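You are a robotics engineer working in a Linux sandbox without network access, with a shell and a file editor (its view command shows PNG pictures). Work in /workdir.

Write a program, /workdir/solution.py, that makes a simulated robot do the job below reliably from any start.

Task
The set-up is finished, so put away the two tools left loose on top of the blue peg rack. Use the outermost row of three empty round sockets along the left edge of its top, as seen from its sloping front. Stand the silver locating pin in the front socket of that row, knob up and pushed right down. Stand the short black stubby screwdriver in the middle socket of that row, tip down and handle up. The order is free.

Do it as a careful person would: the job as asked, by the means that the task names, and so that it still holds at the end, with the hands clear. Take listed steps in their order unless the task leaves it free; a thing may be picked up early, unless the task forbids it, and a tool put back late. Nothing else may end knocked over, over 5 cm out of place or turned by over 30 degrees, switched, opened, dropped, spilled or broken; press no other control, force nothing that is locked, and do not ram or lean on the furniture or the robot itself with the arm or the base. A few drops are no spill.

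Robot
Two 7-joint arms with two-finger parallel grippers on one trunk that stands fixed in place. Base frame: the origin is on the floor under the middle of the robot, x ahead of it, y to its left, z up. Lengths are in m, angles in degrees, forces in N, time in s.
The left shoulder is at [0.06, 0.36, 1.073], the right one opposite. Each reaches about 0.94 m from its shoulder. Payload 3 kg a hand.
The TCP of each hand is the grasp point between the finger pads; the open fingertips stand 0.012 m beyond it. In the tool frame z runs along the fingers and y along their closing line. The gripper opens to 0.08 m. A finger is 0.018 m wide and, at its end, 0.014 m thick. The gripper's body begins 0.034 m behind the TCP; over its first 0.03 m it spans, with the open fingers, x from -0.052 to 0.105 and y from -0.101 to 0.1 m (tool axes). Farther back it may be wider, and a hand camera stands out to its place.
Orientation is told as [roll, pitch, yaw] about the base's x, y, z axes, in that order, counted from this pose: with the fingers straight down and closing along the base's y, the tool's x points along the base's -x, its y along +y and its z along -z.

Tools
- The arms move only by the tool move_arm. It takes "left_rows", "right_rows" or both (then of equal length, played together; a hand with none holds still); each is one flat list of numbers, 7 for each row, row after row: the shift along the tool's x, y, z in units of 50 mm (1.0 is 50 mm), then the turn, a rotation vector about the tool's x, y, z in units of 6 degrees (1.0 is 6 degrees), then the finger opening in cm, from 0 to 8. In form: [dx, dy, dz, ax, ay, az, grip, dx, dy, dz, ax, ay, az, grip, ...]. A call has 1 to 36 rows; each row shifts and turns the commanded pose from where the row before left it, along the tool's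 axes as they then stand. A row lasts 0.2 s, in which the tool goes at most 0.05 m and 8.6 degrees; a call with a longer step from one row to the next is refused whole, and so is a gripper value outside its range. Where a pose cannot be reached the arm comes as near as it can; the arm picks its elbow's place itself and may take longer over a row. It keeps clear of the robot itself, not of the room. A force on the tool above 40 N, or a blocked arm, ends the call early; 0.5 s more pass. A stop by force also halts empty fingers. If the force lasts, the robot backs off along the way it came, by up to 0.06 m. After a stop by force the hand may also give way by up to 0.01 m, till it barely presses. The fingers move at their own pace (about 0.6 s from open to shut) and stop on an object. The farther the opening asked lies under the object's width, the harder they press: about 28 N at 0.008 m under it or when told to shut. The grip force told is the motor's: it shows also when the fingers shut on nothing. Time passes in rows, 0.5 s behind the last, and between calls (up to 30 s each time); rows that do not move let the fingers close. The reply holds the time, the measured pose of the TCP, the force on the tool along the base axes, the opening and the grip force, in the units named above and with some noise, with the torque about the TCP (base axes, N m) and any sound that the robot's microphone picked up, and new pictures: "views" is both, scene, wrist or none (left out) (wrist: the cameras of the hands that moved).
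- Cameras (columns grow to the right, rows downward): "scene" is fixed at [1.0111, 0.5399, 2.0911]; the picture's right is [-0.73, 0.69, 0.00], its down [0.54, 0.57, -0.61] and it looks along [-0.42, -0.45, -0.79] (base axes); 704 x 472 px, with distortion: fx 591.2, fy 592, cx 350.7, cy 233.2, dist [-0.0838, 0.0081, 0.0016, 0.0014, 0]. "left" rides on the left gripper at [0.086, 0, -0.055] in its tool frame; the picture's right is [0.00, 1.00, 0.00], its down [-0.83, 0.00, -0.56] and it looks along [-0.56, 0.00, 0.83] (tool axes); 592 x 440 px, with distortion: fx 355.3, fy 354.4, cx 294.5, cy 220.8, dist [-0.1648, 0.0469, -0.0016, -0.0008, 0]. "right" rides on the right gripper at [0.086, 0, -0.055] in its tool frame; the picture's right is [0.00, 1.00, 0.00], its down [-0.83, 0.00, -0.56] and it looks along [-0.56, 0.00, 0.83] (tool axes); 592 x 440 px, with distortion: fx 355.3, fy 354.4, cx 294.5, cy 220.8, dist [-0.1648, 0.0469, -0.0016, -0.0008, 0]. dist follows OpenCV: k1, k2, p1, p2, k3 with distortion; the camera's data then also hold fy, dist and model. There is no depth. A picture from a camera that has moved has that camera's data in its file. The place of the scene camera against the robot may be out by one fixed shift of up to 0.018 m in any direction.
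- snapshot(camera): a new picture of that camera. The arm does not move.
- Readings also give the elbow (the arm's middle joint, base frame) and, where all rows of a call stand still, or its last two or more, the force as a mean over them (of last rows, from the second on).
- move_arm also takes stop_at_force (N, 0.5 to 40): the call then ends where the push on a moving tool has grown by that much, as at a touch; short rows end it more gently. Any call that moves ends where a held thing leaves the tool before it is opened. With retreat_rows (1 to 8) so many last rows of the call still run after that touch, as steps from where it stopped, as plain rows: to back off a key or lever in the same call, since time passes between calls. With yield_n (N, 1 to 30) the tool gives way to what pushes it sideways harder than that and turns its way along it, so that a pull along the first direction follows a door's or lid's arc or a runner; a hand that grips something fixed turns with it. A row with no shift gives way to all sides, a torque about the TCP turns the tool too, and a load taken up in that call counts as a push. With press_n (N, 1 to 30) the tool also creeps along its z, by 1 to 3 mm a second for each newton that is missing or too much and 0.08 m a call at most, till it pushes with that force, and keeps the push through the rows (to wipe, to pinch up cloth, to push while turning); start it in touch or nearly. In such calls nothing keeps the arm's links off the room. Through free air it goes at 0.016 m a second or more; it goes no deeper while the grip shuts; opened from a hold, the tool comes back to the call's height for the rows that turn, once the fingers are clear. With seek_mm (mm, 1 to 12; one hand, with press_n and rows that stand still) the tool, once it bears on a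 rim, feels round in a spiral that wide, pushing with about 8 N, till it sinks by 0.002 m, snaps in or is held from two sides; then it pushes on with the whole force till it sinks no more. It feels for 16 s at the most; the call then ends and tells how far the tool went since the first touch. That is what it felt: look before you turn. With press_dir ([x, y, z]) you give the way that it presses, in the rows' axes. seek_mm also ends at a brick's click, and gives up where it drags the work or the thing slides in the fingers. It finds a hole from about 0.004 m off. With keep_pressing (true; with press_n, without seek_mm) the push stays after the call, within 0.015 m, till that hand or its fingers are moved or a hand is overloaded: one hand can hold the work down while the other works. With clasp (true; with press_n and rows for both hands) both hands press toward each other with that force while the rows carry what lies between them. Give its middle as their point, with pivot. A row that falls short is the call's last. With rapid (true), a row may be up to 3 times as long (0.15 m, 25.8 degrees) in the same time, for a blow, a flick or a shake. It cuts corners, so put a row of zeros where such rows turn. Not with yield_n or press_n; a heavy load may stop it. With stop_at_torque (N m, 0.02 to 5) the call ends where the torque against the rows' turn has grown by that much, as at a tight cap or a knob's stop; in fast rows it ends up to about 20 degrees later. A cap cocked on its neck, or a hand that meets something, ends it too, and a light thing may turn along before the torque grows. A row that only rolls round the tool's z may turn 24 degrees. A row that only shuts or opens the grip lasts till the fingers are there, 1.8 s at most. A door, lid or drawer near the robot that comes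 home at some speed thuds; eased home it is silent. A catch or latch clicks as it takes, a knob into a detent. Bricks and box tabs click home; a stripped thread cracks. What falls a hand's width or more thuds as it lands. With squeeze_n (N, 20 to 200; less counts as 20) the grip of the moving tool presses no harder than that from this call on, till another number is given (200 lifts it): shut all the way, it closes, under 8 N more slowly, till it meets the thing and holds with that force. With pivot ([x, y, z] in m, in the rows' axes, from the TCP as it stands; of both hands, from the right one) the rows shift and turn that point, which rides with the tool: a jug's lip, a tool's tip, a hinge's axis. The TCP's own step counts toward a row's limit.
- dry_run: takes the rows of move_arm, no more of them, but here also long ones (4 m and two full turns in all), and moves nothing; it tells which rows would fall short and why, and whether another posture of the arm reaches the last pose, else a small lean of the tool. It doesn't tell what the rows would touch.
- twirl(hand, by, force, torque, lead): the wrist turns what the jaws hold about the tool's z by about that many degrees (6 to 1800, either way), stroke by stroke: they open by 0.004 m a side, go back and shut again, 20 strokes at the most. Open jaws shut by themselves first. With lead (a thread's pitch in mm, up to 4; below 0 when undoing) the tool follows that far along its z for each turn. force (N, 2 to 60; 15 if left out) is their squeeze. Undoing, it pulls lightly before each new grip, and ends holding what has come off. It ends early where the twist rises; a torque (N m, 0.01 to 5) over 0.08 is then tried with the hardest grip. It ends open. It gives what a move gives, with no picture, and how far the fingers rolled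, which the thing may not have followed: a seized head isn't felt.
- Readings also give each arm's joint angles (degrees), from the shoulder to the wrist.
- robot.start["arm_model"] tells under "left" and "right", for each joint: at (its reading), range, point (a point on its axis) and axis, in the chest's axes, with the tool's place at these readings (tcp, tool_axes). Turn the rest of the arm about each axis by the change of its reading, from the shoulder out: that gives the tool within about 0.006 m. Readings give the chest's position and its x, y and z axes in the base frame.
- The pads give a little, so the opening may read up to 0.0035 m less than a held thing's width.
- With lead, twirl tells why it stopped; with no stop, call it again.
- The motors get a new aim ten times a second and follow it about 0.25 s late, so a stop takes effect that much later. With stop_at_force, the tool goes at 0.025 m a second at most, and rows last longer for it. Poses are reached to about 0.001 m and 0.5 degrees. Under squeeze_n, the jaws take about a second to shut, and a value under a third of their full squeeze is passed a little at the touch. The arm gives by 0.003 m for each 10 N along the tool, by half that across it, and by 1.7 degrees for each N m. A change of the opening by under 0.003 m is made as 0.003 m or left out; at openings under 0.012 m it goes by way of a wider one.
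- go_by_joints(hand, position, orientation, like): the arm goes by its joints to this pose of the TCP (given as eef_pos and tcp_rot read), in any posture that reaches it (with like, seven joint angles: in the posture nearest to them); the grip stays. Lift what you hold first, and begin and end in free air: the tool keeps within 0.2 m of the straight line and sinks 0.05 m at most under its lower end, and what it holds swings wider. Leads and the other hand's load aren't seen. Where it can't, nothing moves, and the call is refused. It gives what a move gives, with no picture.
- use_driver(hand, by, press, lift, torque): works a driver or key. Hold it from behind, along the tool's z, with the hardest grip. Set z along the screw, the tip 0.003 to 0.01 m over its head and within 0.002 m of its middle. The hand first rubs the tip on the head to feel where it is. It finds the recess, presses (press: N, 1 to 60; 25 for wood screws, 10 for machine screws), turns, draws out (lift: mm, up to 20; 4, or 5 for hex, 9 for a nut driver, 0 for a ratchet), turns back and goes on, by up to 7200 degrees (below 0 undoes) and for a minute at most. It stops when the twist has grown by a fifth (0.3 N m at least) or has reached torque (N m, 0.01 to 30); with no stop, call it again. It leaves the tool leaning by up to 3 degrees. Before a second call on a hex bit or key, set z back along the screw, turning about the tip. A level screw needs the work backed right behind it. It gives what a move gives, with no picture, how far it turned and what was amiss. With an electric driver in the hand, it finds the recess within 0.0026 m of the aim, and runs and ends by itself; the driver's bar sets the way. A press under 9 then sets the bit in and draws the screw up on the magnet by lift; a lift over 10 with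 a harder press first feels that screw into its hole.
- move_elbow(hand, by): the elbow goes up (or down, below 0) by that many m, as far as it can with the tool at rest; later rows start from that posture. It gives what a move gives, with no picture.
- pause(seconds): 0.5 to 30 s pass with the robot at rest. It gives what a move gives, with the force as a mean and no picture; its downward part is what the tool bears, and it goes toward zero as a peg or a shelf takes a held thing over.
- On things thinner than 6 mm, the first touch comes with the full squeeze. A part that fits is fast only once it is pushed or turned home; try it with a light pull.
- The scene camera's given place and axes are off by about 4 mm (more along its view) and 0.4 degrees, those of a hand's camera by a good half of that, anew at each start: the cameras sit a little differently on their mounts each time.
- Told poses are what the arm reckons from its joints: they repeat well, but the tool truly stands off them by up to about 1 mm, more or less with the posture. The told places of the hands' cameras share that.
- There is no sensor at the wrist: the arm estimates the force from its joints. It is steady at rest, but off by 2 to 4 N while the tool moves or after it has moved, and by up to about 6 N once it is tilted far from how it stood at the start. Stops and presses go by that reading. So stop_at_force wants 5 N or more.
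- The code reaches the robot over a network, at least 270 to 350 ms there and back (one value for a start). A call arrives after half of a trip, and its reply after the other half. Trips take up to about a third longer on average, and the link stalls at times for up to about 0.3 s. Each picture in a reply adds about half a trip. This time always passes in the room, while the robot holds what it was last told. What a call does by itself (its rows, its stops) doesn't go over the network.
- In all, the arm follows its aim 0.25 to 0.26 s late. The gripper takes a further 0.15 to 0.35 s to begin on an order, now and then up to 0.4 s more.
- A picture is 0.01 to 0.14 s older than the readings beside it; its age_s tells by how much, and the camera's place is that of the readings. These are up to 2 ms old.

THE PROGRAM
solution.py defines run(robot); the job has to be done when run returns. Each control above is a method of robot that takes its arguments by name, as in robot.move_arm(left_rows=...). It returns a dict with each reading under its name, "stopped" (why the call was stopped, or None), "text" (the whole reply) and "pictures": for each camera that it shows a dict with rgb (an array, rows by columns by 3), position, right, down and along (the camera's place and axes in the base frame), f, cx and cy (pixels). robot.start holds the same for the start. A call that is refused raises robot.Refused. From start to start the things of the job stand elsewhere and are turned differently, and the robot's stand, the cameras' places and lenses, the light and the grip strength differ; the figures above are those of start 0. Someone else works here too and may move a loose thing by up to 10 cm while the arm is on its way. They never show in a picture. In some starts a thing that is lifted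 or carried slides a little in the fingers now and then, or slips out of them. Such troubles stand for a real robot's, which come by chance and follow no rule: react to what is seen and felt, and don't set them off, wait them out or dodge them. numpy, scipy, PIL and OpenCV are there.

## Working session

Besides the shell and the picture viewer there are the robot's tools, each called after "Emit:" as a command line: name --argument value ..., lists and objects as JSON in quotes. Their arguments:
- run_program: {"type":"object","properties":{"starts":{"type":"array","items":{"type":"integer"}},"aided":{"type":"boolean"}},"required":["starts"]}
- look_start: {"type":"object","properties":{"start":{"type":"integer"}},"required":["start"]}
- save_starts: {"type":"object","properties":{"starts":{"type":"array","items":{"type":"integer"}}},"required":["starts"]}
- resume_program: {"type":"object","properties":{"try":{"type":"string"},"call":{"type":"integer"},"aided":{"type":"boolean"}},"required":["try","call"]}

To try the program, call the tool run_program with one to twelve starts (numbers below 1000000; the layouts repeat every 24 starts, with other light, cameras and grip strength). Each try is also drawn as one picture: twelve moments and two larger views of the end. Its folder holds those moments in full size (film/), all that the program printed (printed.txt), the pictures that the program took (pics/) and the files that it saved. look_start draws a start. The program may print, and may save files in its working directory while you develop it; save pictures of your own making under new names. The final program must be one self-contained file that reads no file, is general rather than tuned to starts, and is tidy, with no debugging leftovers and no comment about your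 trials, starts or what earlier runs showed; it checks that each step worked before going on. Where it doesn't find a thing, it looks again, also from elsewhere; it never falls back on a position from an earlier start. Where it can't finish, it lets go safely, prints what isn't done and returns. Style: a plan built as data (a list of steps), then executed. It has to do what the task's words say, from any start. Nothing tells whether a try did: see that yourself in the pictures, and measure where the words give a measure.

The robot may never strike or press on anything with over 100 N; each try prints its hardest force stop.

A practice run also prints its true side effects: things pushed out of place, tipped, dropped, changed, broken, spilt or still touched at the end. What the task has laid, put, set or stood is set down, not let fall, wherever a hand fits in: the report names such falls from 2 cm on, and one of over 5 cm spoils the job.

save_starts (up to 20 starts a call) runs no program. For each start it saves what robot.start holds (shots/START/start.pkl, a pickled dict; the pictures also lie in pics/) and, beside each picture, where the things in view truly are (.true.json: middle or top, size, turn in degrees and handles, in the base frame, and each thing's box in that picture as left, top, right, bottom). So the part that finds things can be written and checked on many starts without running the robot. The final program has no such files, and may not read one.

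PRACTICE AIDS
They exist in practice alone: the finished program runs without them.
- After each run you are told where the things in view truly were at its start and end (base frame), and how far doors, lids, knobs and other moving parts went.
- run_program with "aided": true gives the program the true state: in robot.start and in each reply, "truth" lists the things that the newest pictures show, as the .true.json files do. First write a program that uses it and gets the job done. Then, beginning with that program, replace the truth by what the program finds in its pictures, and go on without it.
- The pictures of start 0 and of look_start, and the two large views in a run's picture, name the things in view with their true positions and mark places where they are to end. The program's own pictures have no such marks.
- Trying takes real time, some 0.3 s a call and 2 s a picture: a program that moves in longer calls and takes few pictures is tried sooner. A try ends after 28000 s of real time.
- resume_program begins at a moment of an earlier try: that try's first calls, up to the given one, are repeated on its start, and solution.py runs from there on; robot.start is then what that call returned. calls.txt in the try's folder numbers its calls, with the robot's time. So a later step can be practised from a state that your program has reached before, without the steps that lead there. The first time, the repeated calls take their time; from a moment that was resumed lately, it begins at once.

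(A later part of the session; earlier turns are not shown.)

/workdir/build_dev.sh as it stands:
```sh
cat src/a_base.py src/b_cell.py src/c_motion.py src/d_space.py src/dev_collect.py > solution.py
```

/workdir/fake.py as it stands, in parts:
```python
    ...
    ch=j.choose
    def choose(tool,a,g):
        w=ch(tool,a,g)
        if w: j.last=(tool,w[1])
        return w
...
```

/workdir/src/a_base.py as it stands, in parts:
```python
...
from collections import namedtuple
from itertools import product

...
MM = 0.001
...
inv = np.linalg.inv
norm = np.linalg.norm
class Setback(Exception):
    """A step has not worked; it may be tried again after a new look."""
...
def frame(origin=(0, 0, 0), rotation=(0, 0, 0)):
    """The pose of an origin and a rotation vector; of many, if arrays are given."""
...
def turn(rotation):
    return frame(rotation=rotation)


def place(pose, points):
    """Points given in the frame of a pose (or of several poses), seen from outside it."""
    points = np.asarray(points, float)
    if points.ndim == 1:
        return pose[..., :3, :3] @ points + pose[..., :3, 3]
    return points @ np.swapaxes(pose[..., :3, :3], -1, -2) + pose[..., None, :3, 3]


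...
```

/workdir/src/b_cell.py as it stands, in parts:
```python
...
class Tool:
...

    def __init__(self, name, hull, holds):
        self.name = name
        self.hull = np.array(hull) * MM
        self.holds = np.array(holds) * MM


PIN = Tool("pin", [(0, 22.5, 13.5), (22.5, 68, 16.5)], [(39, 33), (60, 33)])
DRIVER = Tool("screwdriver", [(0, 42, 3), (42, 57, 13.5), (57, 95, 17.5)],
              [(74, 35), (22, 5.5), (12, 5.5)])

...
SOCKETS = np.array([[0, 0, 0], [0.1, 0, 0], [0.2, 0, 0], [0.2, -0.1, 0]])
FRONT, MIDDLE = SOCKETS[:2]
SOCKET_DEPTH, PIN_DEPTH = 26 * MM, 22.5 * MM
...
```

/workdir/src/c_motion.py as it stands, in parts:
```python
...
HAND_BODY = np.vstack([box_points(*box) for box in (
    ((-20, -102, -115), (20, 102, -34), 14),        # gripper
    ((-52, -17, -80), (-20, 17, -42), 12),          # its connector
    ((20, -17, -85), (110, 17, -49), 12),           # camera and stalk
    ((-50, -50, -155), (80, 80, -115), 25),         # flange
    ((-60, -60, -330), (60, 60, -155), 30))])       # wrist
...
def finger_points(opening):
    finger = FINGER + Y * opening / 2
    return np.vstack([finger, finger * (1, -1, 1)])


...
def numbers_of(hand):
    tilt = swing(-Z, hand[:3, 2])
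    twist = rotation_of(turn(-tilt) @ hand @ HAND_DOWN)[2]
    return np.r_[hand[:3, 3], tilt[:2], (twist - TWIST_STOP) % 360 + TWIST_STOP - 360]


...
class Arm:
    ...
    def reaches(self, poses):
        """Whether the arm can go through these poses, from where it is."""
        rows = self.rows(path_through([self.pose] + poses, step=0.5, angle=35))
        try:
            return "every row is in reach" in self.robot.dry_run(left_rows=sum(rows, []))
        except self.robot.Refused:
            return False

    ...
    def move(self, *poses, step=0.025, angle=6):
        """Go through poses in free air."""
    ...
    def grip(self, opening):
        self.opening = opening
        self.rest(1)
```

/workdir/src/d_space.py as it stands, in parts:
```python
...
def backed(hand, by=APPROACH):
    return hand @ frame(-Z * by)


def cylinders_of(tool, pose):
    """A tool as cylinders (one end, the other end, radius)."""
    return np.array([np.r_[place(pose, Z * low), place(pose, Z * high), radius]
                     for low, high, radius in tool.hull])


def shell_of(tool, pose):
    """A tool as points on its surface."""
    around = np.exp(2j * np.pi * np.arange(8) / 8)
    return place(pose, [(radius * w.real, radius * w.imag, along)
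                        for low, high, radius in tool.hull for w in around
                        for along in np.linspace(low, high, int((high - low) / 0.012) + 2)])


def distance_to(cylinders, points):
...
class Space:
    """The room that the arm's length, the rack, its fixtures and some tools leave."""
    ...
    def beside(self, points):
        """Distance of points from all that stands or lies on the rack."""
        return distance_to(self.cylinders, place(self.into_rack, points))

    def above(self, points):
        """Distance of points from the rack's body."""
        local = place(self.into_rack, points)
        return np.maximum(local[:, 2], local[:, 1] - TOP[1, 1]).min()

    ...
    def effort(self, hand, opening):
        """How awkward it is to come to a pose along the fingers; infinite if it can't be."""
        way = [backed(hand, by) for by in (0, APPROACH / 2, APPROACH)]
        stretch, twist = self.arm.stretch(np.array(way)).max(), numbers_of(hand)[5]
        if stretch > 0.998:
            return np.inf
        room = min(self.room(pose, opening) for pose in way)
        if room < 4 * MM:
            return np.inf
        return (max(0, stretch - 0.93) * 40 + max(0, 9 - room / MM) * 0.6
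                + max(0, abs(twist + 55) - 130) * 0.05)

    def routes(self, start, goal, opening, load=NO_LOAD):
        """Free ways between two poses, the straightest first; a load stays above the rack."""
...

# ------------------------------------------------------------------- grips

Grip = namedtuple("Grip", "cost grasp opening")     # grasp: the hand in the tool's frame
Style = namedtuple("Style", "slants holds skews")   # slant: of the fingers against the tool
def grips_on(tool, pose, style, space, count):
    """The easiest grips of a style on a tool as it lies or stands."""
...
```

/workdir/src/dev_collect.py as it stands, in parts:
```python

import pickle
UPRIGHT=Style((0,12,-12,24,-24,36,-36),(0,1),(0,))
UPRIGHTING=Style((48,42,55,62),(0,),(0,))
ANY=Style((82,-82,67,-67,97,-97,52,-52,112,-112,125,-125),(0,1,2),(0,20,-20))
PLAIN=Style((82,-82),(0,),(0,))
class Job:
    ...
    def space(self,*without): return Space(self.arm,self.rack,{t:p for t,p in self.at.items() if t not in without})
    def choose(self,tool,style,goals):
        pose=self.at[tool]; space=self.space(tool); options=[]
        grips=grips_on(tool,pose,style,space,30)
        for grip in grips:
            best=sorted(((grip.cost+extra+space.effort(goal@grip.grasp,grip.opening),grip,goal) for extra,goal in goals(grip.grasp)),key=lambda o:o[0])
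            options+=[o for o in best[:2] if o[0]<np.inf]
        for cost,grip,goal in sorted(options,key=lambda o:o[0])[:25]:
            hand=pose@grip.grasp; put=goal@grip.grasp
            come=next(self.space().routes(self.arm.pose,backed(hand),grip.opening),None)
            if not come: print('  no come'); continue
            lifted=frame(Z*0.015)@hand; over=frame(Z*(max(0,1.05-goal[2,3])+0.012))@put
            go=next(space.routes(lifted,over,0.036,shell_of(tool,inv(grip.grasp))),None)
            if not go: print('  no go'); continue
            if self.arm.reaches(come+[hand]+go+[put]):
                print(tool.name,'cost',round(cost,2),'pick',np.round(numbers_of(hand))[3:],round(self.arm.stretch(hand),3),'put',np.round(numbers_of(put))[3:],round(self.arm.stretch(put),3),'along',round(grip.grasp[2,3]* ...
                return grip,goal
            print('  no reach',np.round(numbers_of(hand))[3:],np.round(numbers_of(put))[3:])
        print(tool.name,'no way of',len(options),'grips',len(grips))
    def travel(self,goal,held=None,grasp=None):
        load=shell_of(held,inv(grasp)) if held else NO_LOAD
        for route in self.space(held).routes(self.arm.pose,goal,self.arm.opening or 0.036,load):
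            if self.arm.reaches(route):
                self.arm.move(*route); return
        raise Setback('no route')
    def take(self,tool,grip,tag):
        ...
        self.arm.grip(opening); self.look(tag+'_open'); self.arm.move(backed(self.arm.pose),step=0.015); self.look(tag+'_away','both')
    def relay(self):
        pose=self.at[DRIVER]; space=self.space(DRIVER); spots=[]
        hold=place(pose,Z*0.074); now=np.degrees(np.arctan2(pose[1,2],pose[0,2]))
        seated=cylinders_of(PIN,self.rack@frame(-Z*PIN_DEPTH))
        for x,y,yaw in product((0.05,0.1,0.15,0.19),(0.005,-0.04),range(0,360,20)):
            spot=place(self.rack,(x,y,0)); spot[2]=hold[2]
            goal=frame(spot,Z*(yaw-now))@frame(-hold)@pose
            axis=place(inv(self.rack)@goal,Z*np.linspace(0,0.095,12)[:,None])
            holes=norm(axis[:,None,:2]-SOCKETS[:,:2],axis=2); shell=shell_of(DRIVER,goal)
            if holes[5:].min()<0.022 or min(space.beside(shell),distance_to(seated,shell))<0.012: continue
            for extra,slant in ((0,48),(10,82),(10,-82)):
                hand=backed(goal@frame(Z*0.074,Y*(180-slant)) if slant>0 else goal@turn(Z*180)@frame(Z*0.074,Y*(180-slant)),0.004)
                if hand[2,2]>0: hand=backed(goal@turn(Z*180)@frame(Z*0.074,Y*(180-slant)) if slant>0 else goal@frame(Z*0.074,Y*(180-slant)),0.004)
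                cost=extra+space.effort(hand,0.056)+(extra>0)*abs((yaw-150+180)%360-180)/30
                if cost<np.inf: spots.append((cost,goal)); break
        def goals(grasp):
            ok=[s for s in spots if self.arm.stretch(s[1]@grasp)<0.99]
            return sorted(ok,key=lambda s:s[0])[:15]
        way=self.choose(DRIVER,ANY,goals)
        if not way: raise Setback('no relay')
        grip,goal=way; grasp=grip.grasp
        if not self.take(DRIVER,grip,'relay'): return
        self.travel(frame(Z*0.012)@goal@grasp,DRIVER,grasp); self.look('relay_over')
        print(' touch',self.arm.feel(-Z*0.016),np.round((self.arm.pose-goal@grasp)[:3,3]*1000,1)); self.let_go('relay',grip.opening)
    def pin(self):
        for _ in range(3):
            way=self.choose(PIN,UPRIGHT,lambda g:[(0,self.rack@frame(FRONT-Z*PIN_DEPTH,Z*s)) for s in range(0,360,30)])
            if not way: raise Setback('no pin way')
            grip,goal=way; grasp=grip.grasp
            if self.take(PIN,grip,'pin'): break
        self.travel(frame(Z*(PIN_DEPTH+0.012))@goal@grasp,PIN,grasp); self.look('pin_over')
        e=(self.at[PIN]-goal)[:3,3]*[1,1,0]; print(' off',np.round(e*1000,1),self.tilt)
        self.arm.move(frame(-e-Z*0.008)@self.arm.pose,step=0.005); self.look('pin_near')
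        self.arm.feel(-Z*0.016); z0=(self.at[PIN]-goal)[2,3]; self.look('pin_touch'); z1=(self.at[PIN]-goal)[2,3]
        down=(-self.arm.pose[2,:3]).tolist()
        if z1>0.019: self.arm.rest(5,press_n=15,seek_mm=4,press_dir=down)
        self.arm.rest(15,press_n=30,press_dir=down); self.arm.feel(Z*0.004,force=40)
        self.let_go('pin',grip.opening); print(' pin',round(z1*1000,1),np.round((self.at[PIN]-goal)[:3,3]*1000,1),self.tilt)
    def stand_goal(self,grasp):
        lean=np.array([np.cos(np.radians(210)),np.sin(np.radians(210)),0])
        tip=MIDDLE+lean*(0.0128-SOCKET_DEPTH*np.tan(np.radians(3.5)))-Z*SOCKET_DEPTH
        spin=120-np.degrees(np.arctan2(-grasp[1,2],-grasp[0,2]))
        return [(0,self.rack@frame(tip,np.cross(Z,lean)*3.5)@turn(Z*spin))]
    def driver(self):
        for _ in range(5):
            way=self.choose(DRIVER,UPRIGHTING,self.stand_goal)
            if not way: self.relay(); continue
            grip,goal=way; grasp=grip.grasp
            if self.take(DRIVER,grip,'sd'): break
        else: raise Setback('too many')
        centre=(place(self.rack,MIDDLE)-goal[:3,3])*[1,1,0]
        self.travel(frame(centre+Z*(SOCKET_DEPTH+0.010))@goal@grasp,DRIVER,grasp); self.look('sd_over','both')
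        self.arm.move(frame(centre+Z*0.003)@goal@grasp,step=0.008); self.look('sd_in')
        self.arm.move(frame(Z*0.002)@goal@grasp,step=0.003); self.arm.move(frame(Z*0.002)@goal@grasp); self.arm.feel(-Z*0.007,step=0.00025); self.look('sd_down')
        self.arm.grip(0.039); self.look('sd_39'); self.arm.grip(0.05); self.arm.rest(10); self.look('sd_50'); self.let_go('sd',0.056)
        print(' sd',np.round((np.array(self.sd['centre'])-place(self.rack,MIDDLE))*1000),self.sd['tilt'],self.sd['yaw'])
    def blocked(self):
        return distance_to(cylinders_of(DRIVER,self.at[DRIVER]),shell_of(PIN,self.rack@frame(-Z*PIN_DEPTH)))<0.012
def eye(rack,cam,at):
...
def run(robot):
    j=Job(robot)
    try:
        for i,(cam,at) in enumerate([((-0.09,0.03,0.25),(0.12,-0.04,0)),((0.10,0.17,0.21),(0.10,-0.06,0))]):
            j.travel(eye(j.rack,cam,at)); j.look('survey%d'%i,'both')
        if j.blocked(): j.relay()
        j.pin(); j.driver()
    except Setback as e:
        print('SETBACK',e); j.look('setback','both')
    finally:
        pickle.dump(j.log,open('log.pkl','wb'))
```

```bash
cd /workdir && python3 - <<'E'
s=open('/workdir/src/dev_collect.py').read()
a=s.index("            for extra,slant in ((0,48)"); b=s.index("        way=self.choose(DRIVER,ANY,goals)")
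s=s[:a]+'''            for extra,style in ((0,UPRIGHTING),(10+x*30,PLAIN)):
                g=grips_on(DRIVER,goal,style,later,1)
                if g: spots.append((extra+g[0].cost,goal)); break
        spots.sort(key=lambda s:s[0])
        def goals(grasp): return spots
'''+s[b:]
s=s.replace("seated=cylinders_of(PIN,self.rack@frame(-Z*PIN_DEPTH))","later=Space(self.arm,self.rack,{PIN:self.rack@frame(-Z*PIN_DEPTH)})")
s=s.replace("distance_to(seated,shell))","later.beside(shell))")
s=s.replace('''            best=sorted(((grip.cost+extra+space.effort(goal@grip.grasp,grip.opening),grip,goal) for extra,goal in goals(grip.grasp)),key=lambda o:o[0])
            options+=[o for o in best[:2] if o[0]<np.inf]
''','''            costs=((grip.cost+extra+space.effort(goal@grip.grasp,grip.opening),grip,goal) for extra,goal in goals(grip.grasp))
            options+=sorted(islice((o for o in costs if o[0]<np.inf),6),key=lambda o:o[0])[:2]
''').replace("import pickle","import pickle\nfrom itertools import islice")
s=s.replace("product((0.05,0.1,0.15,0.19),(0.005,-0.04),range(0,360,20))","product((0.05,0.1,0.14,0.16,0.19),(0.015,-0.01,-0.04),range(0,360,20))")
open('/workdir/src/dev_collect.py','w').write(s)
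E
sh build_dev.sh; export OMP_NUM_THREADS=1; (timeout 500 python3 fake.py 5 17 18 19 2 7 > f1.txt 2>&1 &  timeout 500 python3 fake.py 20 21 23 10 13 > f2.txt 2>&1; wait); cat f1.txt f2.txt | uniq -c | cut -c5-
```

```text
  1 == 5
  1 [0.701 0.1  ] [ 0.07  -0.002] [ 0.155 -0.017] -77
  1    pin cost 1.63 pick [   3.  -24. -173.] 0.876 put [-22.   9.  67.] 0.892 along 39 jaws 54 at [0. 0.] 0
  1    screwdriver no way of 0 grips 0
  1    screwdriver cost 28.89 pick [-24. -21. -57.] 0.956 put [-30. -10. -80.] 0.968 along 75 jaws 56 at [140.  15.] -100
  1    screwdriver no way of 0 grips 0
  1    screwdriver cost 10.98 pick [ 13. -23.  86.] 0.947 put [ -5. -26.  46.] 0.97 along 12 jaws 27 at [140.  15.] -140
  1    screwdriver cost 1.19 pick [  26.  -31. -140.] 0.954 put [-35. -23. -61.] 0.846 along 74 jaws 56 at [86. -8.] -150
  1    t 4.9
  1 == 17
  1 [0.651 0.2  ] [0.032 0.009] [ 0.2   -0.035] -66
  1    pin cost 0.0 pick [ 0. -0. 75.] 0.836 put [  -0.    0. -135.] 0.787 along 39 jaws 54 at [0. 0.] 0
  1    screwdriver no way of 0 grips 0
  1    screwdriver cost 10.65 pick [-27. -12. 114.] 0.962 put [  25.  -15. -120.] 0.914 along 74 jaws 56 at [140.  15.] 60
  1    screwdriver no way of 0 grips 2
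  1    screwdriver cost 3.01 pick [  -4.   -6. -121.] 0.927 put [  1.  -7. -81.] 0.925 along 75 jaws 56 at [140.  15.] 100
  1    screwdriver cost 1.49 pick [-40.  -7. 100.] 0.89 put [-35. -23. -61.] 0.755 along 74 jaws 56 at [86. -8.] -150
  1    t 7.5
  1 == 18
  1 [0.701 0.2  ] [ 0.046 -0.042] [ 0.163 -0.028] -74
  1    pin cost 1.16 pick [ 0. -0.  0.] 0.933 put [ 0. -0. 30.] 0.85 along 39 jaws 54 at [0. 0.] 0
  1    screwdriver no way of 0 grips 0
  1    screwdriver cost 14.44 pick [-32. -36. 123.] 0.88 put [-48.  -2.  77.] 0.978 along 75 jaws 48 at [140.  15.] -120
  1    screwdriver cost 3.31 pick [  27.  -22. -117.] 0.943 put [-40. -26. -62.] 0.805 along 75 jaws 56 at [86. -8.] -150
  1    t 3.2
  1 == 19
  1 [0.651 0.1  ] [0.035 0.028] [ 0.029 -0.035] 172
  1    screwdriver cost 28.43 pick [ -3.   0. -28.] 0.946 put [ 1. -3. 80.] 0.952 along 23 jaws 27 at [140.  15.] -80
  1    pin cost 0.0 pick [ 0. -0.  8.] 0.87 put [ 0. -0. 38.] 0.83 along 39 jaws 54 at [0. 0.] 0
  1    screwdriver no way of 0 grips 0
  1    screwdriver cost 4.74 pick [  2.  -7. -79.] 0.964 put [  -5.   -5. -139.] 0.962 along 75 jaws 56 at [140.  15.] -140
  1    screwdriver cost 0.24 pick [  26.  -31. -140.] 0.893 put [-35. -23. -61.] 0.78 along 74 jaws 56 at [86. -8.] -150
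  1    t 4.8
  1 == 2
  1 [0.701 0.2  ] [0.024 0.028] [0.177 0.003] 22
  1    pin cost 0.0 pick [  -0.    0. -165.] 0.884 put [  -0.    0. -135.] 0.85 along 39 jaws 54 at [0. 0.] 0
  1    screwdriver no way of 0 grips 0
  1    screwdriver cost 18.51 pick [ -2. -16.  22.] 0.996 put [-15.   5. -80.] 0.933 along 75 jaws 56 at [ 50. -40.] -80
  1    screwdriver no way of 0 grips 0
  1    screwdriver cost 4.56 pick [  3. -14. -78.] 0.861 put [ -11.  -10. -138.] 0.967 along 75 jaws 48 at [140.  15.] -140
  1    screwdriver cost 0.24 pick [  26.  -31. -140.] 0.903 put [-35. -23. -61.] 0.823 along 74 jaws 56 at [86. -8.] -150
  1    t 5.4
  1 == 7
  1 [0.651 0.1  ] [ 0.031 -0.01 ] [0.163 0.028] 69
  1    pin cost 0.0 pick [  -0.    0. -112.] 0.884 put [  -0.    0. -112.] 0.83 along 39 jaws 54 at [0. 0.] 0
  1    screwdriver no way of 0 grips 3
  1    screwdriver cost 4.94 pick [  -6.  -14. -113.] 0.945 put [  2. -15. -82.] 0.928 along 75 jaws 48 at [140.  15.] 100
  1    screwdriver cost 1.49 pick [-40.  -7. 100.] 0.901 put [-35. -23. -61.] 0.78 along 74 jaws 56 at [86. -8.] -150
  1    t 2.7
  1 == 20
  1 [0.701 0.2  ] [0.054 0.025] [ 0.176 -0.011] -34
  1    pin cost 0.76 pick [  -0.    0. -150.] 0.923 put [  -0.    0. -150.] 0.85 along 39 jaws 54 at [0. 0.] 0
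  1    screwdriver no way of 0 grips 0
  1    screwdriver cost 22.28 pick [-16. -24. -34.] 0.883 put [-29.  -5. -80.] 0.962 along 23 jaws 27 at [140.  15.] -80
  1    screwdriver no way of 0 grips 0
  1    screwdriver cost 7.19 pick [  3. -14. -78.] 0.924 put [  -7.  -13. -118.] 0.981 along 12 jaws 27 at [140.  15.] -120
  1    screwdriver cost 3.32 pick [  27.  -22. -117.] 0.943 put [-40. -26. -62.] 0.806 along 75 jaws 56 at [86. -8.] -150
  1    t 5.3
  1 == 21
  1 [0.651 0.05 ] [ 0.075 -0.045] [ 0.181 -0.01 ] -60
  1    pin cost 1.63 pick [-21. -12. -60.] 0.876 put [-21. -12. -60.] 0.751 along 39 jaws 54 at [0. 0.] 0
  1    screwdriver no way of 0 grips 0
  1    screwdriver cost 20.44 pick [-37. -21. -60.] 0.925 put [-42.  -7. -80.] 0.911 along 74 jaws 56 at [140.  15.] -80
  1    screwdriver no way of 0 grips 0
  1    screwdriver cost 18.34 pick [-13. -10. -80.] 0.947 put [ -12.   11. -160.] 0.939 along 75 jaws 56 at [50. 15.] -160
  1    screwdriver no way of 0 grips 0
  1    screwdriver cost 3.44 pick [ -1. -17.  22.] 0.825 put [ -1. -17.  22.] 0.959 along 75 jaws 56 at [160.  15.] -160
  1    screwdriver cost 0.24 pick [  14.  -38. -160.] 0.898 put [-35. -23. -61.] 0.8 along 74 jaws 56 at [86. -8.] -150
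  1    t 7.9
  1 == 23
  1 [0.701 0.15 ] [0.097 0.034] [ 0.167 -0.03 ] -80
  1    pin cost 1.63 pick [-21. -12. -60.] 0.902 put [-21. -12. -60.] 0.773 along 39 jaws 54 at [0. 0.] 0
  1    screwdriver no way of 0 grips 0
  1    screwdriver cost 14.03 pick [-24. -27. -61.] 0.938 put [ -36.   -5. -101.] 0.976 along 75 jaws 48 at [140.  15.] -120
  1    screwdriver cost 4.36 pick [  27.  -22. -117.] 0.967 put [-40. -26. -62.] 0.813 along 75 jaws 56 at [86. -8.] -150
  1    t 2.5
  1 == 10
  1 [0.651 0.15 ] [0.161 0.027] [0.042 0.029] 85
  1    screwdriver cost 6.35 pick [ -1.  -7. -96.] 0.809 put [  1.  -7. -81.] 0.851 along 75 jaws 56 at [ 50. -40.] 100
  1    pin cost 1.63 pick [-19. -15. -52.] 0.911 put [-19. -15. -52.] 0.699 along 39 jaws 54 at [0. 0.] 0
  1    screwdriver no way of 0 grips 2
  1    screwdriver cost 1.51 pick [-17.   4. -78.] 0.877 put [  5. -17.  42.] 0.901 along 75 jaws 56 at [140.  15.] -140
  1    screwdriver cost 0.24 pick [  26.  -31. -140.] 0.863 put [-35. -23. -61.] 0.765 along 74 jaws 56 at [86. -8.] -150
  1    t 6.5
  1 == 13
  1 [0.651 0.15 ] [0.043 0.028] [0.172 0.01 ] 74
  1    pin cost 0.0 pick [ 0. -0. 75.] 0.86 put [  -0.    0. -135.] 0.806 along 39 jaws 54 at [0. 0.] 0
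  1    screwdriver no way of 0 grips 0
  1    screwdriver cost 4.77 pick [  -5.  -14. -108.] 0.944 put [  2. -15. -82.] 0.906 along 75 jaws 48 at [140.  15.] 100
  1    screwdriver cost 1.49 pick [-40.  -7. 100.] 0.893 put [-35. -23. -61.] 0.765 along 74 jaws 56 at [86. -8.] -150
  1    t 2.9
```

```bash
cd /workdir && python3 - <<'E'
s=open('/workdir/src/d_space.py').read()
a=s.index("\n\n# ------------------------------------------------------------------- grips")
s=s[:a]
s=s.replace('''        room = min(self.room(pose, opening) for pose in way)
        if room < 4 * MM:
            return np.inf
''','''        if stretch > 0.998 or self.above(place(hand, finger_points(opening))) < 2 * MM:
            return np.inf
        room = min(self.room(pose, opening) for pose in way)
        if room < 4 * MM:
            return np.inf
''').replace('''        if stretch > 0.998:
            return np.inf
''','')
open('/workdir/src/d_space.py','w').write(s)
E
cat > src/e_grips.py <<'E'


# --------------------------------------------------------- grips and moves

Style = namedtuple("Style", "slants holds skews")   # slant: of the fingers against the tool
Grip = namedtuple("Grip", "cost grasp opening")     # grasp: the hand in the tool's frame
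Move = namedtuple("Move", "cost grip goal final")

FROM_ABOVE = Style((0, 12, -12, 24, -24, 36, -36), (0, 1), (0,))
UPRIGHTING = Style((48, 42, 55, 62), (0,), (0,))
ANYHOW = Style((82, -82, 67, -67, 97, -97, 52, -52, 112, -112, 125, -125), (0, 1, 2), (0, 20, -20))


def stands(pose):
    return pose[2, 2] > 0.7


def lying(tool, spot, heading):
    """The pose of a tool that lies with its main hold over a spot of the top."""
    along = tool.holds[0, 0]
    return frame(spot + Z * 16 * MM, Z * heading) @ turn(Y * (90 - tool.dip)) @ frame(-Z * along)


def grips_on(tool, pose, style, space, count):
    """The easiest grips of a style on a tool as it lies or stands."""
    holds = [hold for hold in style.holds if hold < len(tool.holds)]
    options = np.array(list(product(holds, style.slants, np.arange(0, 360, 7.5), style.skews)))
    hold, slant, spin, skew = options.T[..., None]
    along, width = tool.holds[hold[:, 0].astype(int)].T
    hands = pose @ turn(Z * spin) @ frame(Z * along[:, None], X * skew) @ turn(Y * (180 - slant))
    lopsided, stretch = abs(hands[:, 2, 1]), space.arm.stretch(hands)
    plain = (abs(abs(slant) - style.slants[0]) / 25 + (hold > 0) + abs(skew) / 5)[:, 0]
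    plain += 7 * lopsided
    usable = (hands[:, 2, 2] < -0.6) & (lopsided < 0.4) & (stretch < 1)
    order = np.argsort(plain + np.maximum(stretch - 0.93, 0) * 40)
    own, grips = cylinders_of(tool, pose), []
    for i, (extra, play) in product(order[usable[order]], enumerate((21 * MM, 13 * MM))):
        opening = width[i] + play
        short = max(0, 3.5 * MM - space.above(place(hands[i], finger_points(opening))))
        hand = frame(Z * short) @ hands[i]
        if short < 10 * MM and distance_to(own, place(hand, HAND_BODY)) > 3 * MM:
            cost = plain[i] + extra + space.effort(hand, opening)
            if cost < np.inf:
                grips.append(Grip(cost, inv(pose) @ hand, opening))
        if len(grips) == count:
            break
    return grips


class Planner:
    """Finds the moves that bring a tool to its goal, if need be by way of spots on the top."""

    def __init__(self, tool, space, goals):
        self.tool = tool
        self.space = space
        self.goals = goals          # for a grasp, the poses in which the tool may end
        self.costs = {}
        self.spots = []
        for x, y, heading in product((0.05, 0.1, 0.14, 0.16, 0.19), (0.015, -0.01, -0.04),
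                                     range(0, 360, 20)):
            spot = lying(tool, np.array([x, y, 0]), heading)
            belly = place(spot, Z * tool.holds[0, 0] + Z * np.array([[-0.025], [0], [0.015]]))
            if (norm(belly[:, None, :2] - SOCKETS[:, :2], axis=2).min() > 0.022
                    and space.beside(shell_of(tool, space.rack @ spot)) > 0.012):
                self.spots.append(space.rack @ spot)

    def direct(self, pose, count):
        style = FROM_ABOVE if stands(pose) else UPRIGHTING
        return self.ranked(
            Move(grip.cost + self.space.effort(goal @ grip.grasp, grip.opening), grip, goal, True)
            for grip in grips_on(self.tool, pose, style, self.space, count)
            for goal in self.goals(grip.grasp))

    def by_spot(self, pose, count, more):
        """Moves to a spot from which the goal is reached with so many more spots."""
        moves = []
        for grip in grips_on(self.tool, pose, ANYHOW, self.space, count):
            hands = np.array(self.spots) @ grip.grasp
            for i in np.flatnonzero(self.space.arm.stretch(hands) < 0.995):
                cost = grip.cost + RELAY_COST + self.onward(i, more)
                if cost < np.inf:
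                    cost += self.space.effort(hands[i], grip.opening)
                    moves.append(Move(cost, grip, self.spots[i], False))
        return self.ranked(moves)

    def onward(self, spot, more):
        if (spot, more) not in self.costs:
            pose = self.spots[spot]
            moves = self.by_spot(pose, 3, more - 1) if more else self.direct(pose, 2)
            self.costs[spot, more] = moves[0].cost if moves else np.inf
        return self.costs[spot, more]

    def moves(self, pose):
        """First moves, the best first."""
        direct = self.direct(pose, 20)
        yield from (move for move in direct[:12] if move.cost < 6)
        if not stands(pose):
            direct = self.ranked(direct[:12] + self.by_spot(pose, 30, 0)[:12])
            yield from (move for move in direct if move.cost < 14)
            direct = self.ranked(direct + self.by_spot(pose, 30, 1)[:12])
        yield from direct

    @staticmethod
    def ranked(moves):
        return sorted((move for move in moves if move.cost < np.inf), key=lambda move: move.cost)
E
sed -i 's/^FROM_ABOVE = /RELAY_COST = 3\nFROM_ABOVE = /' src/e_grips.py
python3 - <<'E'
s=open('/workdir/src/b_cell.py').read()
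s=s.replace("def __init__(self, name, hull, holds):","def __init__(self, name, hull, holds, dip):").replace("        self.holds = np.array(holds) * MM\n","        self.holds = np.array(holds) * MM\n        self.dip = dip              # of its axis when it lies\n")
s=s.replace("[(39, 33), (60, 33)])","[(39, 33), (60, 33)], 0)").replace("(12, 5.5)])","(12, 5.5)], 7.4)")
open('/workdir/src/b_cell.py','w').write(s)
s=open('/workdir/src/dev_collect.py').read()
a=s.index("    def choose("); b=s.index("    def travel(")
s=s[:a]+'''    def choose(self,tool,goals,aside=False):
        pose=self.at[tool]; space=self.space(tool)
        pl=Planner(tool,space,goals)
        if aside:
            later=Space(self.arm,self.rack,{PIN:self.rack@frame(-Z*PIN_DEPTH)})
            pl.spots=[s for s in pl.spots if later.beside(shell_of(tool,s))>0.012]
        for cost,grip,goal,final in (pl.ranked(pl.by_spot(pose,30,0)+pl.by_spot(pose,30,1)) if aside else pl.moves(pose)):
            hand=pose@grip.grasp; put=goal@grip.grasp
            come=next(self.space().routes(self.arm.pose,backed(hand),grip.opening),None)
            if not come: print('  no come'); continue
            lifted=frame(Z*0.015)@hand; over=frame(Z*(max(0,1.05-goal[2,3])+0.012))@put
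            go=next(space.routes(lifted,over,0.036,shell_of(tool,inv(grip.grasp))),None)
            if not go: print('  no go'); continue
            if self.arm.reaches(come+[hand]+go+[put]):
                print(tool.name,'cost',round(cost,2),'pick',np.round(numbers_of(hand))[3:],round(self.arm.stretch(hand),3),'put',np.round(numbers_of(put))[3:],round(self.arm.stretch(put),3),'along',round(grip.grasp[2,3]*1000),'jaws',round(grip.opening*1000),'at',np.round(place(inv(self.rack)@goal,Z*0.074)[:2]*1000),round(np.degrees(np.arctan2(goal[1,2],goal[0,2]))))
                return grip,goal,final
            print('  no reach',np.round(numbers_of(hand))[3:],np.round(numbers_of(put))[3:])
        raise Setback('no way')
'''+s[b:]
a=s.index("    def relay("); b=s.index("        if not self.take(DRIVER,grip,'relay')")
s=s[:a]+'''    def relay(self,grip,goal):
        grasp=grip.grasp
'''+s[b:]
s=s.replace('''            way=self.choose(PIN,UPRIGHT,lambda g:[(0,self.rack@frame(FRONT-Z*PIN_DEPTH,Z*s)) for s in range(0,360,30)])
            if not way: raise Setback('no pin way')
            grip,goal=way; grasp=grip.grasp''','''            grip,goal,_=self.choose(PIN,lambda g:[self.rack@frame(FRONT-Z*PIN_DEPTH,Z*s) for s in range(0,360,30)]); grasp=grip.grasp''')
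s=s.replace("return [(0,self.rack@frame(tip,np.cross(Z,lean)*3.5)@turn(Z*spin))]","return [self.rack@frame(tip,np.cross(Z,lean)*3.5)@turn(Z*spin)]")
s=s.replace('''            way=self.choose(DRIVER,UPRIGHTING,self.stand_goal)
            if not way: self.relay(); continue
            grip,goal=way; grasp=grip.grasp''','''            grip,goal,final=self.choose(DRIVER,self.stand_goal); grasp=grip.grasp
            if not final: self.relay(grip,goal); continue''')
s=s.replace("if j.blocked(): j.relay()","while j.blocked(): j.relay(*j.choose(DRIVER,j.stand_goal,True)[:2])")
s='\n'.join(l for l in s.split('\n') if not l.startswith(('UPRIGHT','ANY=','PLAIN=')))
open('/workdir/src/dev_collect.py','w').write(s)
s=open('/workdir/fake.py').read()
s=s.replace("if j.blocked(): j.relay()","while j.blocked(): j.relay(*j.choose(S.DRIVER,j.stand_goal,True)[:2])")
s=s.replace("def choose(tool,a,g):\n        w=ch(tool,a,g)","def choose(tool,*a):\n        w=ch(tool,*a)")
open('/workdir/fake.py','w').write(s)
E
echo 'cat src/a_base.py src/b_cell.py src/c_motion.py src/d_space.py src/e_grips.py src/dev_collect.py > solution.py' > build_dev.sh
sh build_dev.sh; export OMP_NUM_THREADS=1; (timeout 560 python3 fake.py 5 17 18 19 2 7 > f1.txt 2>&1 &  timeout 560 python3 fake.py 20 21 23 10 13 > f2.txt 2>&1; wait); cat f1.txt f2.txt | grep -v 'pin cost' | uniq -c | cut -c5-
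```

```text
  1 == 5
  1 [0.701 0.1  ] [ 0.07  -0.002] [ 0.155 -0.017] -77
  1 SETBACK no way
  1    t 0.2
  1 == 17
  1 [0.651 0.2  ] [0.032 0.009] [ 0.2   -0.035] -66
  1    screwdriver cost 14.52 pick [-27. -12. -66.] 0.927 put [ -29.    5. -100.] 0.972 along 23 jaws 27 at [140.  15.] -100
  1    screwdriver cost 6.67 pick [ -1.  -7. -99.] 0.923 put [  -5.   -5. -139.] 0.93 along 75 jaws 56 at [140.  15.] -140
  1    screwdriver cost 0.24 pick [  26.  -31. -140.] 0.838 put [-35. -23. -61.] 0.755 along 74 jaws 56 at [86. -8.] -150
  1    t 12.2
  1 == 18
  1 [0.701 0.2  ] [ 0.046 -0.042] [ 0.163 -0.028] -74
  1    screwdriver cost 19.26 pick [-32. -36. 123.] 0.88 put [-48.  -2.  77.] 0.978 along 75 jaws 48 at [140.  15.] -120
  1    screwdriver cost 3.3 pick [  27.  -22. -117.] 0.943 put [-40. -26. -62.] 0.805 along 75 jaws 56 at [86. -8.] -150
  1    t 6.5
  1 == 19
  1 [0.651 0.1  ] [0.035 0.028] [ 0.029 -0.035] 172
  1 SETBACK no way
  1    t 7.0
  1 == 2
  1 [0.701 0.2  ] [0.024 0.028] [0.177 0.003] 22
  1    screwdriver cost 17.15 pick [   4.  -30. -157.] 0.939 put [  22.  -21. -119.] 0.945 along 75 jaws 56 at [140.  15.] 60
  1    screwdriver cost 11.04 pick [  -8.  -12. -122.] 0.958 put [  2. -15. -82.] 0.963 along 75 jaws 48 at [140. -10.] 100
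  1    screwdriver cost 2.46 pick [-39. -12.  96.] 0.936 put [-35. -23. -61.] 0.818 along 75 jaws 56 at [86. -8.] -150
  1    t 7.0
  1 == 7
  1 [0.651 0.1  ] [ 0.031 -0.01 ] [0.163 0.028] 69
  1    screwdriver cost 9.16 pick [  -6.  -14. -113.] 0.945 put [  2. -15. -82.] 0.953 along 75 jaws 48 at [160.  15.] 100
  1    screwdriver cost 1.49 pick [-40.  -7. 100.] 0.928 put [-35. -23. -61.] 0.78 along 74 jaws 56 at [86. -8.] -150
  1    t 2.0
  1 == 20
  1 [0.701 0.2  ] [0.054 0.025] [ 0.176 -0.011] -34
  1    screwdriver cost 23.34 pick [-38. -23. 127.] 0.941 put [  25.  -37. -139.] 0.88 along 75 jaws 56 at [140.  15.] 60
  1    screwdriver cost 11.02 pick [  -8.  -12. -122.] 0.958 put [  2. -15. -82.] 0.962 along 75 jaws 48 at [140. -10.] 100
  1    screwdriver cost 2.45 pick [-39. -12.  96.] 0.936 put [-35. -23. -61.] 0.818 along 75 jaws 56 at [86. -8.] -150
  1    t 8.0
  1 == 21
  1 [0.651 0.05 ] [ 0.075 -0.045] [ 0.181 -0.01 ] -60
  1 SETBACK no way
  1    t 0.2
  1 == 23
  1 [0.701 0.15 ] [0.097 0.034] [ 0.167 -0.03 ] -80
  1 SETBACK no way
  1    t 0.1
  1 == 10
  1 [0.651 0.15 ] [0.161 0.027] [0.042 0.029] 85
  1    screwdriver cost 6.23 pick [ -2. -15. -97.] 0.771 put [  -8.  -12. -122.] 0.798 along 75 jaws 48 at [ 50. -10.] 60
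  1 SETBACK no way
  1    t 10.5
  1 == 13
  1 [0.651 0.15 ] [0.043 0.028] [0.172 0.01 ] 74
  1    screwdriver cost 9.23 pick [  -5.  -14. -108.] 0.944 put [  2. -15. -82.] 0.955 along 75 jaws 48 at [160. -40.] 100
  1    screwdriver cost 1.49 pick [-40.  -7. 100.] 0.929 put [-35. -23. -61.] 0.765 along 74 jaws 56 at [86. -8.] -150
  1    t 2.7
```

```bash
cd /workdir && python3 - <<'E'
s=open('/workdir/src/e_grips.py').read()
s=s.replace('''def grips_on(tool, pose, style, space, count):
    """The easiest grips of a style on a tool as it lies or stands."""''','''def grips_on(tool, pose, style, space):
    """The grips of a style on a tool as it lies or stands, the plainest first."""''')
s=s.replace("    own, grips = cylinders_of(tool, pose), []\n","    own = cylinders_of(tool, pose)\n")
s=s.replace('''                grips.append(Grip(cost, inv(pose) @ hand, opening))
        if len(grips) == count:
            break
    return grips
''','''                yield Grip(cost, inv(pose) @ hand, opening)
''')
s=s.replace('''        return self.ranked(
            Move(grip.cost + self.space.effort(goal @ grip.grasp, grip.opening), grip, goal, True)
            for grip in grips_on(self.tool, pose, style, self.space, count)
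            for goal in self.goals(grip.grasp))
''','''        choices = (self.ranked(
            Move(grip.cost + self.space.effort(goal @ grip.grasp, grip.opening), grip, goal, True)
            for goal in self.goals(grip.grasp))[:2]
            for grip in grips_on(self.tool, pose, style, self.space))
        return self.ranked(sum(islice(filter(None, choices), count), []))
''')
s=s.replace("for grip in grips_on(self.tool, pose, ANYHOW, self.space, count):","for grip in islice(grips_on(self.tool, pose, ANYHOW, self.space), count):")
s=s.replace("(0, 1, 2), (0, 20, -20))","range(5), (0, 20, -20))").replace("self.direct(pose, 20)","self.direct(pose, 12)")
open('/workdir/src/e_grips.py','w').write(s)
s=open('/workdir/src/b_cell.py').read()
s=s.replace("[(74, 35), (22, 5.5), (12, 5.5)]","[(74, 35), (66, 35), (30, 5.5), (21, 5.5), (12, 5.5)]")
open('/workdir/src/b_cell.py','w').write(s)
s=open('/workdir/src/a_base.py').read()
s=s.replace("import product","import islice, product")
open('/workdir/src/a_base.py','w').write(s)
s=open('/workdir/src/dev_collect.py').read()
s=s.replace("shell_of(PIN,self.rack@frame(-Z*PIN_DEPTH)))<0.012","shell_of(PIN,self.rack@frame(-Z*PIN_DEPTH)))<0.002")
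open('/workdir/src/dev_collect.py','w').write(s)
E
sh build_dev.sh; export OMP_NUM_THREADS=1; (timeout 560 python3 fake.py 5 17 18 19 2 16 0 9 > f1.txt 2>&1 &  timeout 560 python3 fake.py 20 21 23 10 11 14 22 > f2.txt 2>&1; wait); cat f1.txt f2.txt | uniq -c | cut -c5- | sed 's/screwdriver/sd/; s/\. / /g; s/  */ /g'
```

```text
 1 == 5
 1 [0.701 0.1 ] [ 0.07 -0.002] [ 0.155 -0.017] -77
 1 pin cost 2.06 pick [ -5 -11 -22.] 0.933 put [ -5 -11 -22.] 0.835 along 60 jaws 54 at [0 0.] 0
 1 SETBACK no way
 1 t 5.2
 1 == 17
 1 [0.651 0.2 ] [0.032 0.009] [ 0.2 -0.035] -66
 1 pin cost 0.0 pick [ -0 0 -120.] 0.836 put [ -0 0 -120.] 0.787 along 39 jaws 54 at [0 0.] 0
 1 sd cost 14.53 pick [-27 -12 -66.] 0.927 put [ -29 5 -100.] 0.972 along 22 jaws 27 at [140 15.] -100
 1 sd cost 6.67 pick [ -1 -7 -99.] 0.923 put [ -5 -5 -139.] 0.93 along 75 jaws 56 at [140 15.] -140
 1 sd cost 0.24 pick [ 26 -31 -140.] 0.838 put [-35 -23 -61.] 0.755 along 74 jaws 56 at [86 -8.] -150
 1 t 13.0
 1 == 18
 1 [0.701 0.2 ] [ 0.046 -0.042] [ 0.163 -0.028] -74
 1 pin cost 1.65 pick [ -0 0 -112.] 0.933 put [ -0 0 -112.] 0.85 along 39 jaws 54 at [0 0.] 0
 1 SETBACK no way
 1 t 7.0
 1 == 19
 1 [0.651 0.1 ] [0.035 0.028] [ 0.029 -0.035] 172
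 1 pin cost 0.0 pick [ -0 0 -120.] 0.87 put [ -0 -0 -60.] 0.83 along 39 jaws 54 at [0 0.] 0
 1 sd cost 11.49 pick [ -2 -15 -188.] 0.86 put [ 10 -12 -140.] 0.981 along 31 jaws 27 at [140 15.] -140
 1 sd cost 0.24 pick [ 26 -31 -140.] 0.893 put [-35 -23 -61.] 0.78 along 74 jaws 56 at [86 -8.] -150
 1 t 2.8
 1 == 2
 1 [0.701 0.2 ] [0.024 0.028] [0.177 0.003] 22
 1 pin cost 0.0 pick [ -0 0 -120.] 0.884 put [ -0 0 -120.] 0.85 along 39 jaws 54 at [0 0.] 0
 1 sd cost 17.15 pick [ 4 -30 -157.] 0.939 put [ 22 -21 -119.] 0.945 along 75 jaws 56 at [140 15.] 60
 1 sd cost 11.04 pick [ -8 -12 -122.] 0.958 put [ 2 -15 -82.] 0.963 along 75 jaws 48 at [140 -10.] 100
 1 sd cost 2.46 pick [-39 -12 96.] 0.936 put [-35 -23 -61.] 0.818 along 75 jaws 56 at [86 -8.] -150
 1 t 8.4
 1 == 16
 1 [0.601 0.2 ] [ 0.227 -0.006] [0.049 0.006] 57
 1 pin cost 1.96 pick [-15 -19 -38.] 0.92 put [ -3 -24 -8.] 0.608 along 60 jaws 54 at [0 0.] 0
 1 sd cost 7.52 pick [-1 0 57.] 0.784 put [ 0 -0 -140.] 0.895 along 74 jaws 56 at [140 15.] -140
 1 sd cost 0.24 pick [ 26 -31 -140.] 0.774 put [-35 -23 -61.] 0.689 along 74 jaws 56 at [86 -8.] -150
 1 t 5.6
 1 == 0
 1 [0.601 0.15 ] [ 0.163 -0.104] [ 0.113 -0.045] -180
 1 pin cost 1.96 pick [-19 -15 -52.] 0.903 put [-19 -15 -52.] 0.645 along 60 jaws 54 at [0 0.] 0
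 1 sd cost 6.41 pick [ 0 -16 -180.] 0.903 put [ 10 -12 -140.] 0.91 along 13 jaws 27 at [140 15.] -140
 1 sd cost 0.24 pick [ 26 -31 -140.] 0.801 put [-35 -23 -61.] 0.698 along 74 jaws 56 at [86 -8.] -150
 1 t 4.1
 1 == 9
 1 [0.651 0.15 ] [ 0.16 -0.099] [0.141 0.03 ] 143
 1 pin cost 2.44 pick [-22 -29 -38.] 0.896 put [-22 -29 -38.] 0.641 along 60 jaws 54 at [0 0.] 0
 1 sd cost 1.84 pick [ -24 -32 -217.] 0.796 put [-35 -23 -61.] 0.765 along 74 jaws 56 at [86 -8.] -150
 1 t 0.8
 1 == 20
 1 [0.701 0.2 ] [0.054 0.025] [ 0.176 -0.011] -34
 1 pin cost 0.76 pick [ -0 0 -112.] 0.923 put [ -0 0 -112.] 0.85 along 39 jaws 54 at [0 0.] 0
 1 sd cost 20.65 pick [ -22 -20 -213.] 0.952 put [ 22 -21 -119.] 0.942 along 67 jaws 56 at [140 15.] 60
 1 sd cost 11.02 pick [ -8 -12 -122.] 0.958 put [ 2 -15 -82.] 0.962 along 75 jaws 48 at [140 -10.] 100
 1 sd cost 2.45 pick [-39 -12 96.] 0.936 put [-35 -23 -61.] 0.818 along 75 jaws 56 at [86 -8.] -150
 1 t 8.2
 1 == 21
 1 [0.651 0.05 ] [ 0.075 -0.045] [ 0.181 -0.01 ] -60
 1 pin cost 1.9 pick [ -6 -10 -30.] 0.928 put [ -6 -10 -30.] 0.803 along 60 jaws 54 at [0 0.] 0
 1 sd cost 14.62 pick [-33 -27 -62.] 0.909 put [ -43 1 -102.] 0.946 along 75 jaws 56 at [140 15.] -100
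 1 sd cost 7.88 pick [ -2 -15 -98.] 0.946 put [ -11 -10 -138.] 0.95 along 75 jaws 48 at [140 15.] -140
 1 sd cost 0.24 pick [ 26 -31 -140.] 0.926 put [-35 -23 -61.] 0.8 along 74 jaws 56 at [86 -8.] -150
 1 t 7.8
 1 == 23
 1 [0.701 0.15 ] [0.097 0.034] [ 0.167 -0.03 ] -80
 1 pin cost 2.1 pick [ -3 -12 -15.] 0.934 put [ -3 -12 -15.] 0.812 along 60 jaws 54 at [0 0.] 0
 1 sd cost 18.85 pick [-24 -27 -61.] 0.938 put [ -36 -5 -101.] 0.976 along 75 jaws 48 at [140 15.] -120
 1 sd cost 4.36 pick [ 27 -22 -117.] 0.967 put [-40 -26 -62.] 0.813 along 75 jaws 56 at [86 -8.] -150
 1 t 7.3
 1 == 10
 1 [0.651 0.15 ] [0.161 0.027] [0.042 0.029] 85
 1 pin cost 1.96 pick [ 3 -24 8.] 0.901 put [ 15 -19 38.] 0.746 along 60 jaws 54 at [0 0.] 0
 1 sd cost 8.69 pick [-16 1 -95.] 0.832 put [ 5 -15 20.] 0.935 along 74 jaws 56 at [160 15.] -160
 1 sd cost 0.24 pick [ 14 -38 -160.] 0.843 put [-35 -23 -61.] 0.765 along 74 jaws 56 at [86 -8.] -150
 1 t 4.2
 1 == 11
 1 [0.651 0.15 ] [ 0.024 -0.028] [ 0.202 -0.065] -52
 1 pin cost 0.0 pick [ -0 0 -120.] 0.86 put [ -0 0 -120.] 0.806 along 39 jaws 54 at [0 0.] 0
 1 sd cost 15.41 pick [ -0 -22 -32.] 0.982 put [ -21 -8 -100.] 0.911 along 75 jaws 56 at [140 15.] -120
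 1 sd cost 2.73 pick [ 27 -22 -117.] 0.905 put [-40 -26 -62.] 0.746 along 75 jaws 56 at [86 -8.] -150
 1 t 11.1
 1 == 14
 1 [0.601 0.15 ] [0.103 0.031] [ 0.159 -0.107] -93
 1 pin cost 0.0 pick [ -0 0 -120.] 0.871 put [ -0 0 -120.] 0.745 along 39 jaws 54 at [0 0.] 0
 1 sd cost 7.68 pick [ 0 -7 -92.] 0.933 put [ -5 -5 -139.] 0.921 along 22 jaws 27 at [140 15.] -140
 1 sd cost 0.24 pick [ 26 -31 -140.] 0.801 put [-35 -23 -61.] 0.699 along 74 jaws 56 at [86 -8.] -150
 1 t 2.7
 1 == 22
 1 [0.651 0.15 ] [0.05 0.021] [ 0.165 -0.05 ] 163
 1 pin cost 0.0 pick [ -0 0 -120.] 0.871 put [ -0 0 -120.] 0.806 along 39 jaws 54 at [0 0.] 0
 1 sd cost 8.71 pick [-11 -13 -15.] 0.964 put [ 5 -17 42.] 0.907 along 67 jaws 56 at [140 15.] -140
 1 sd cost 0.24 pick [ 26 -31 -140.] 0.863 put [-35 -23 -61.] 0.765 along 74 jaws 56 at [86 -8.] -150
 1 t 4.0
```

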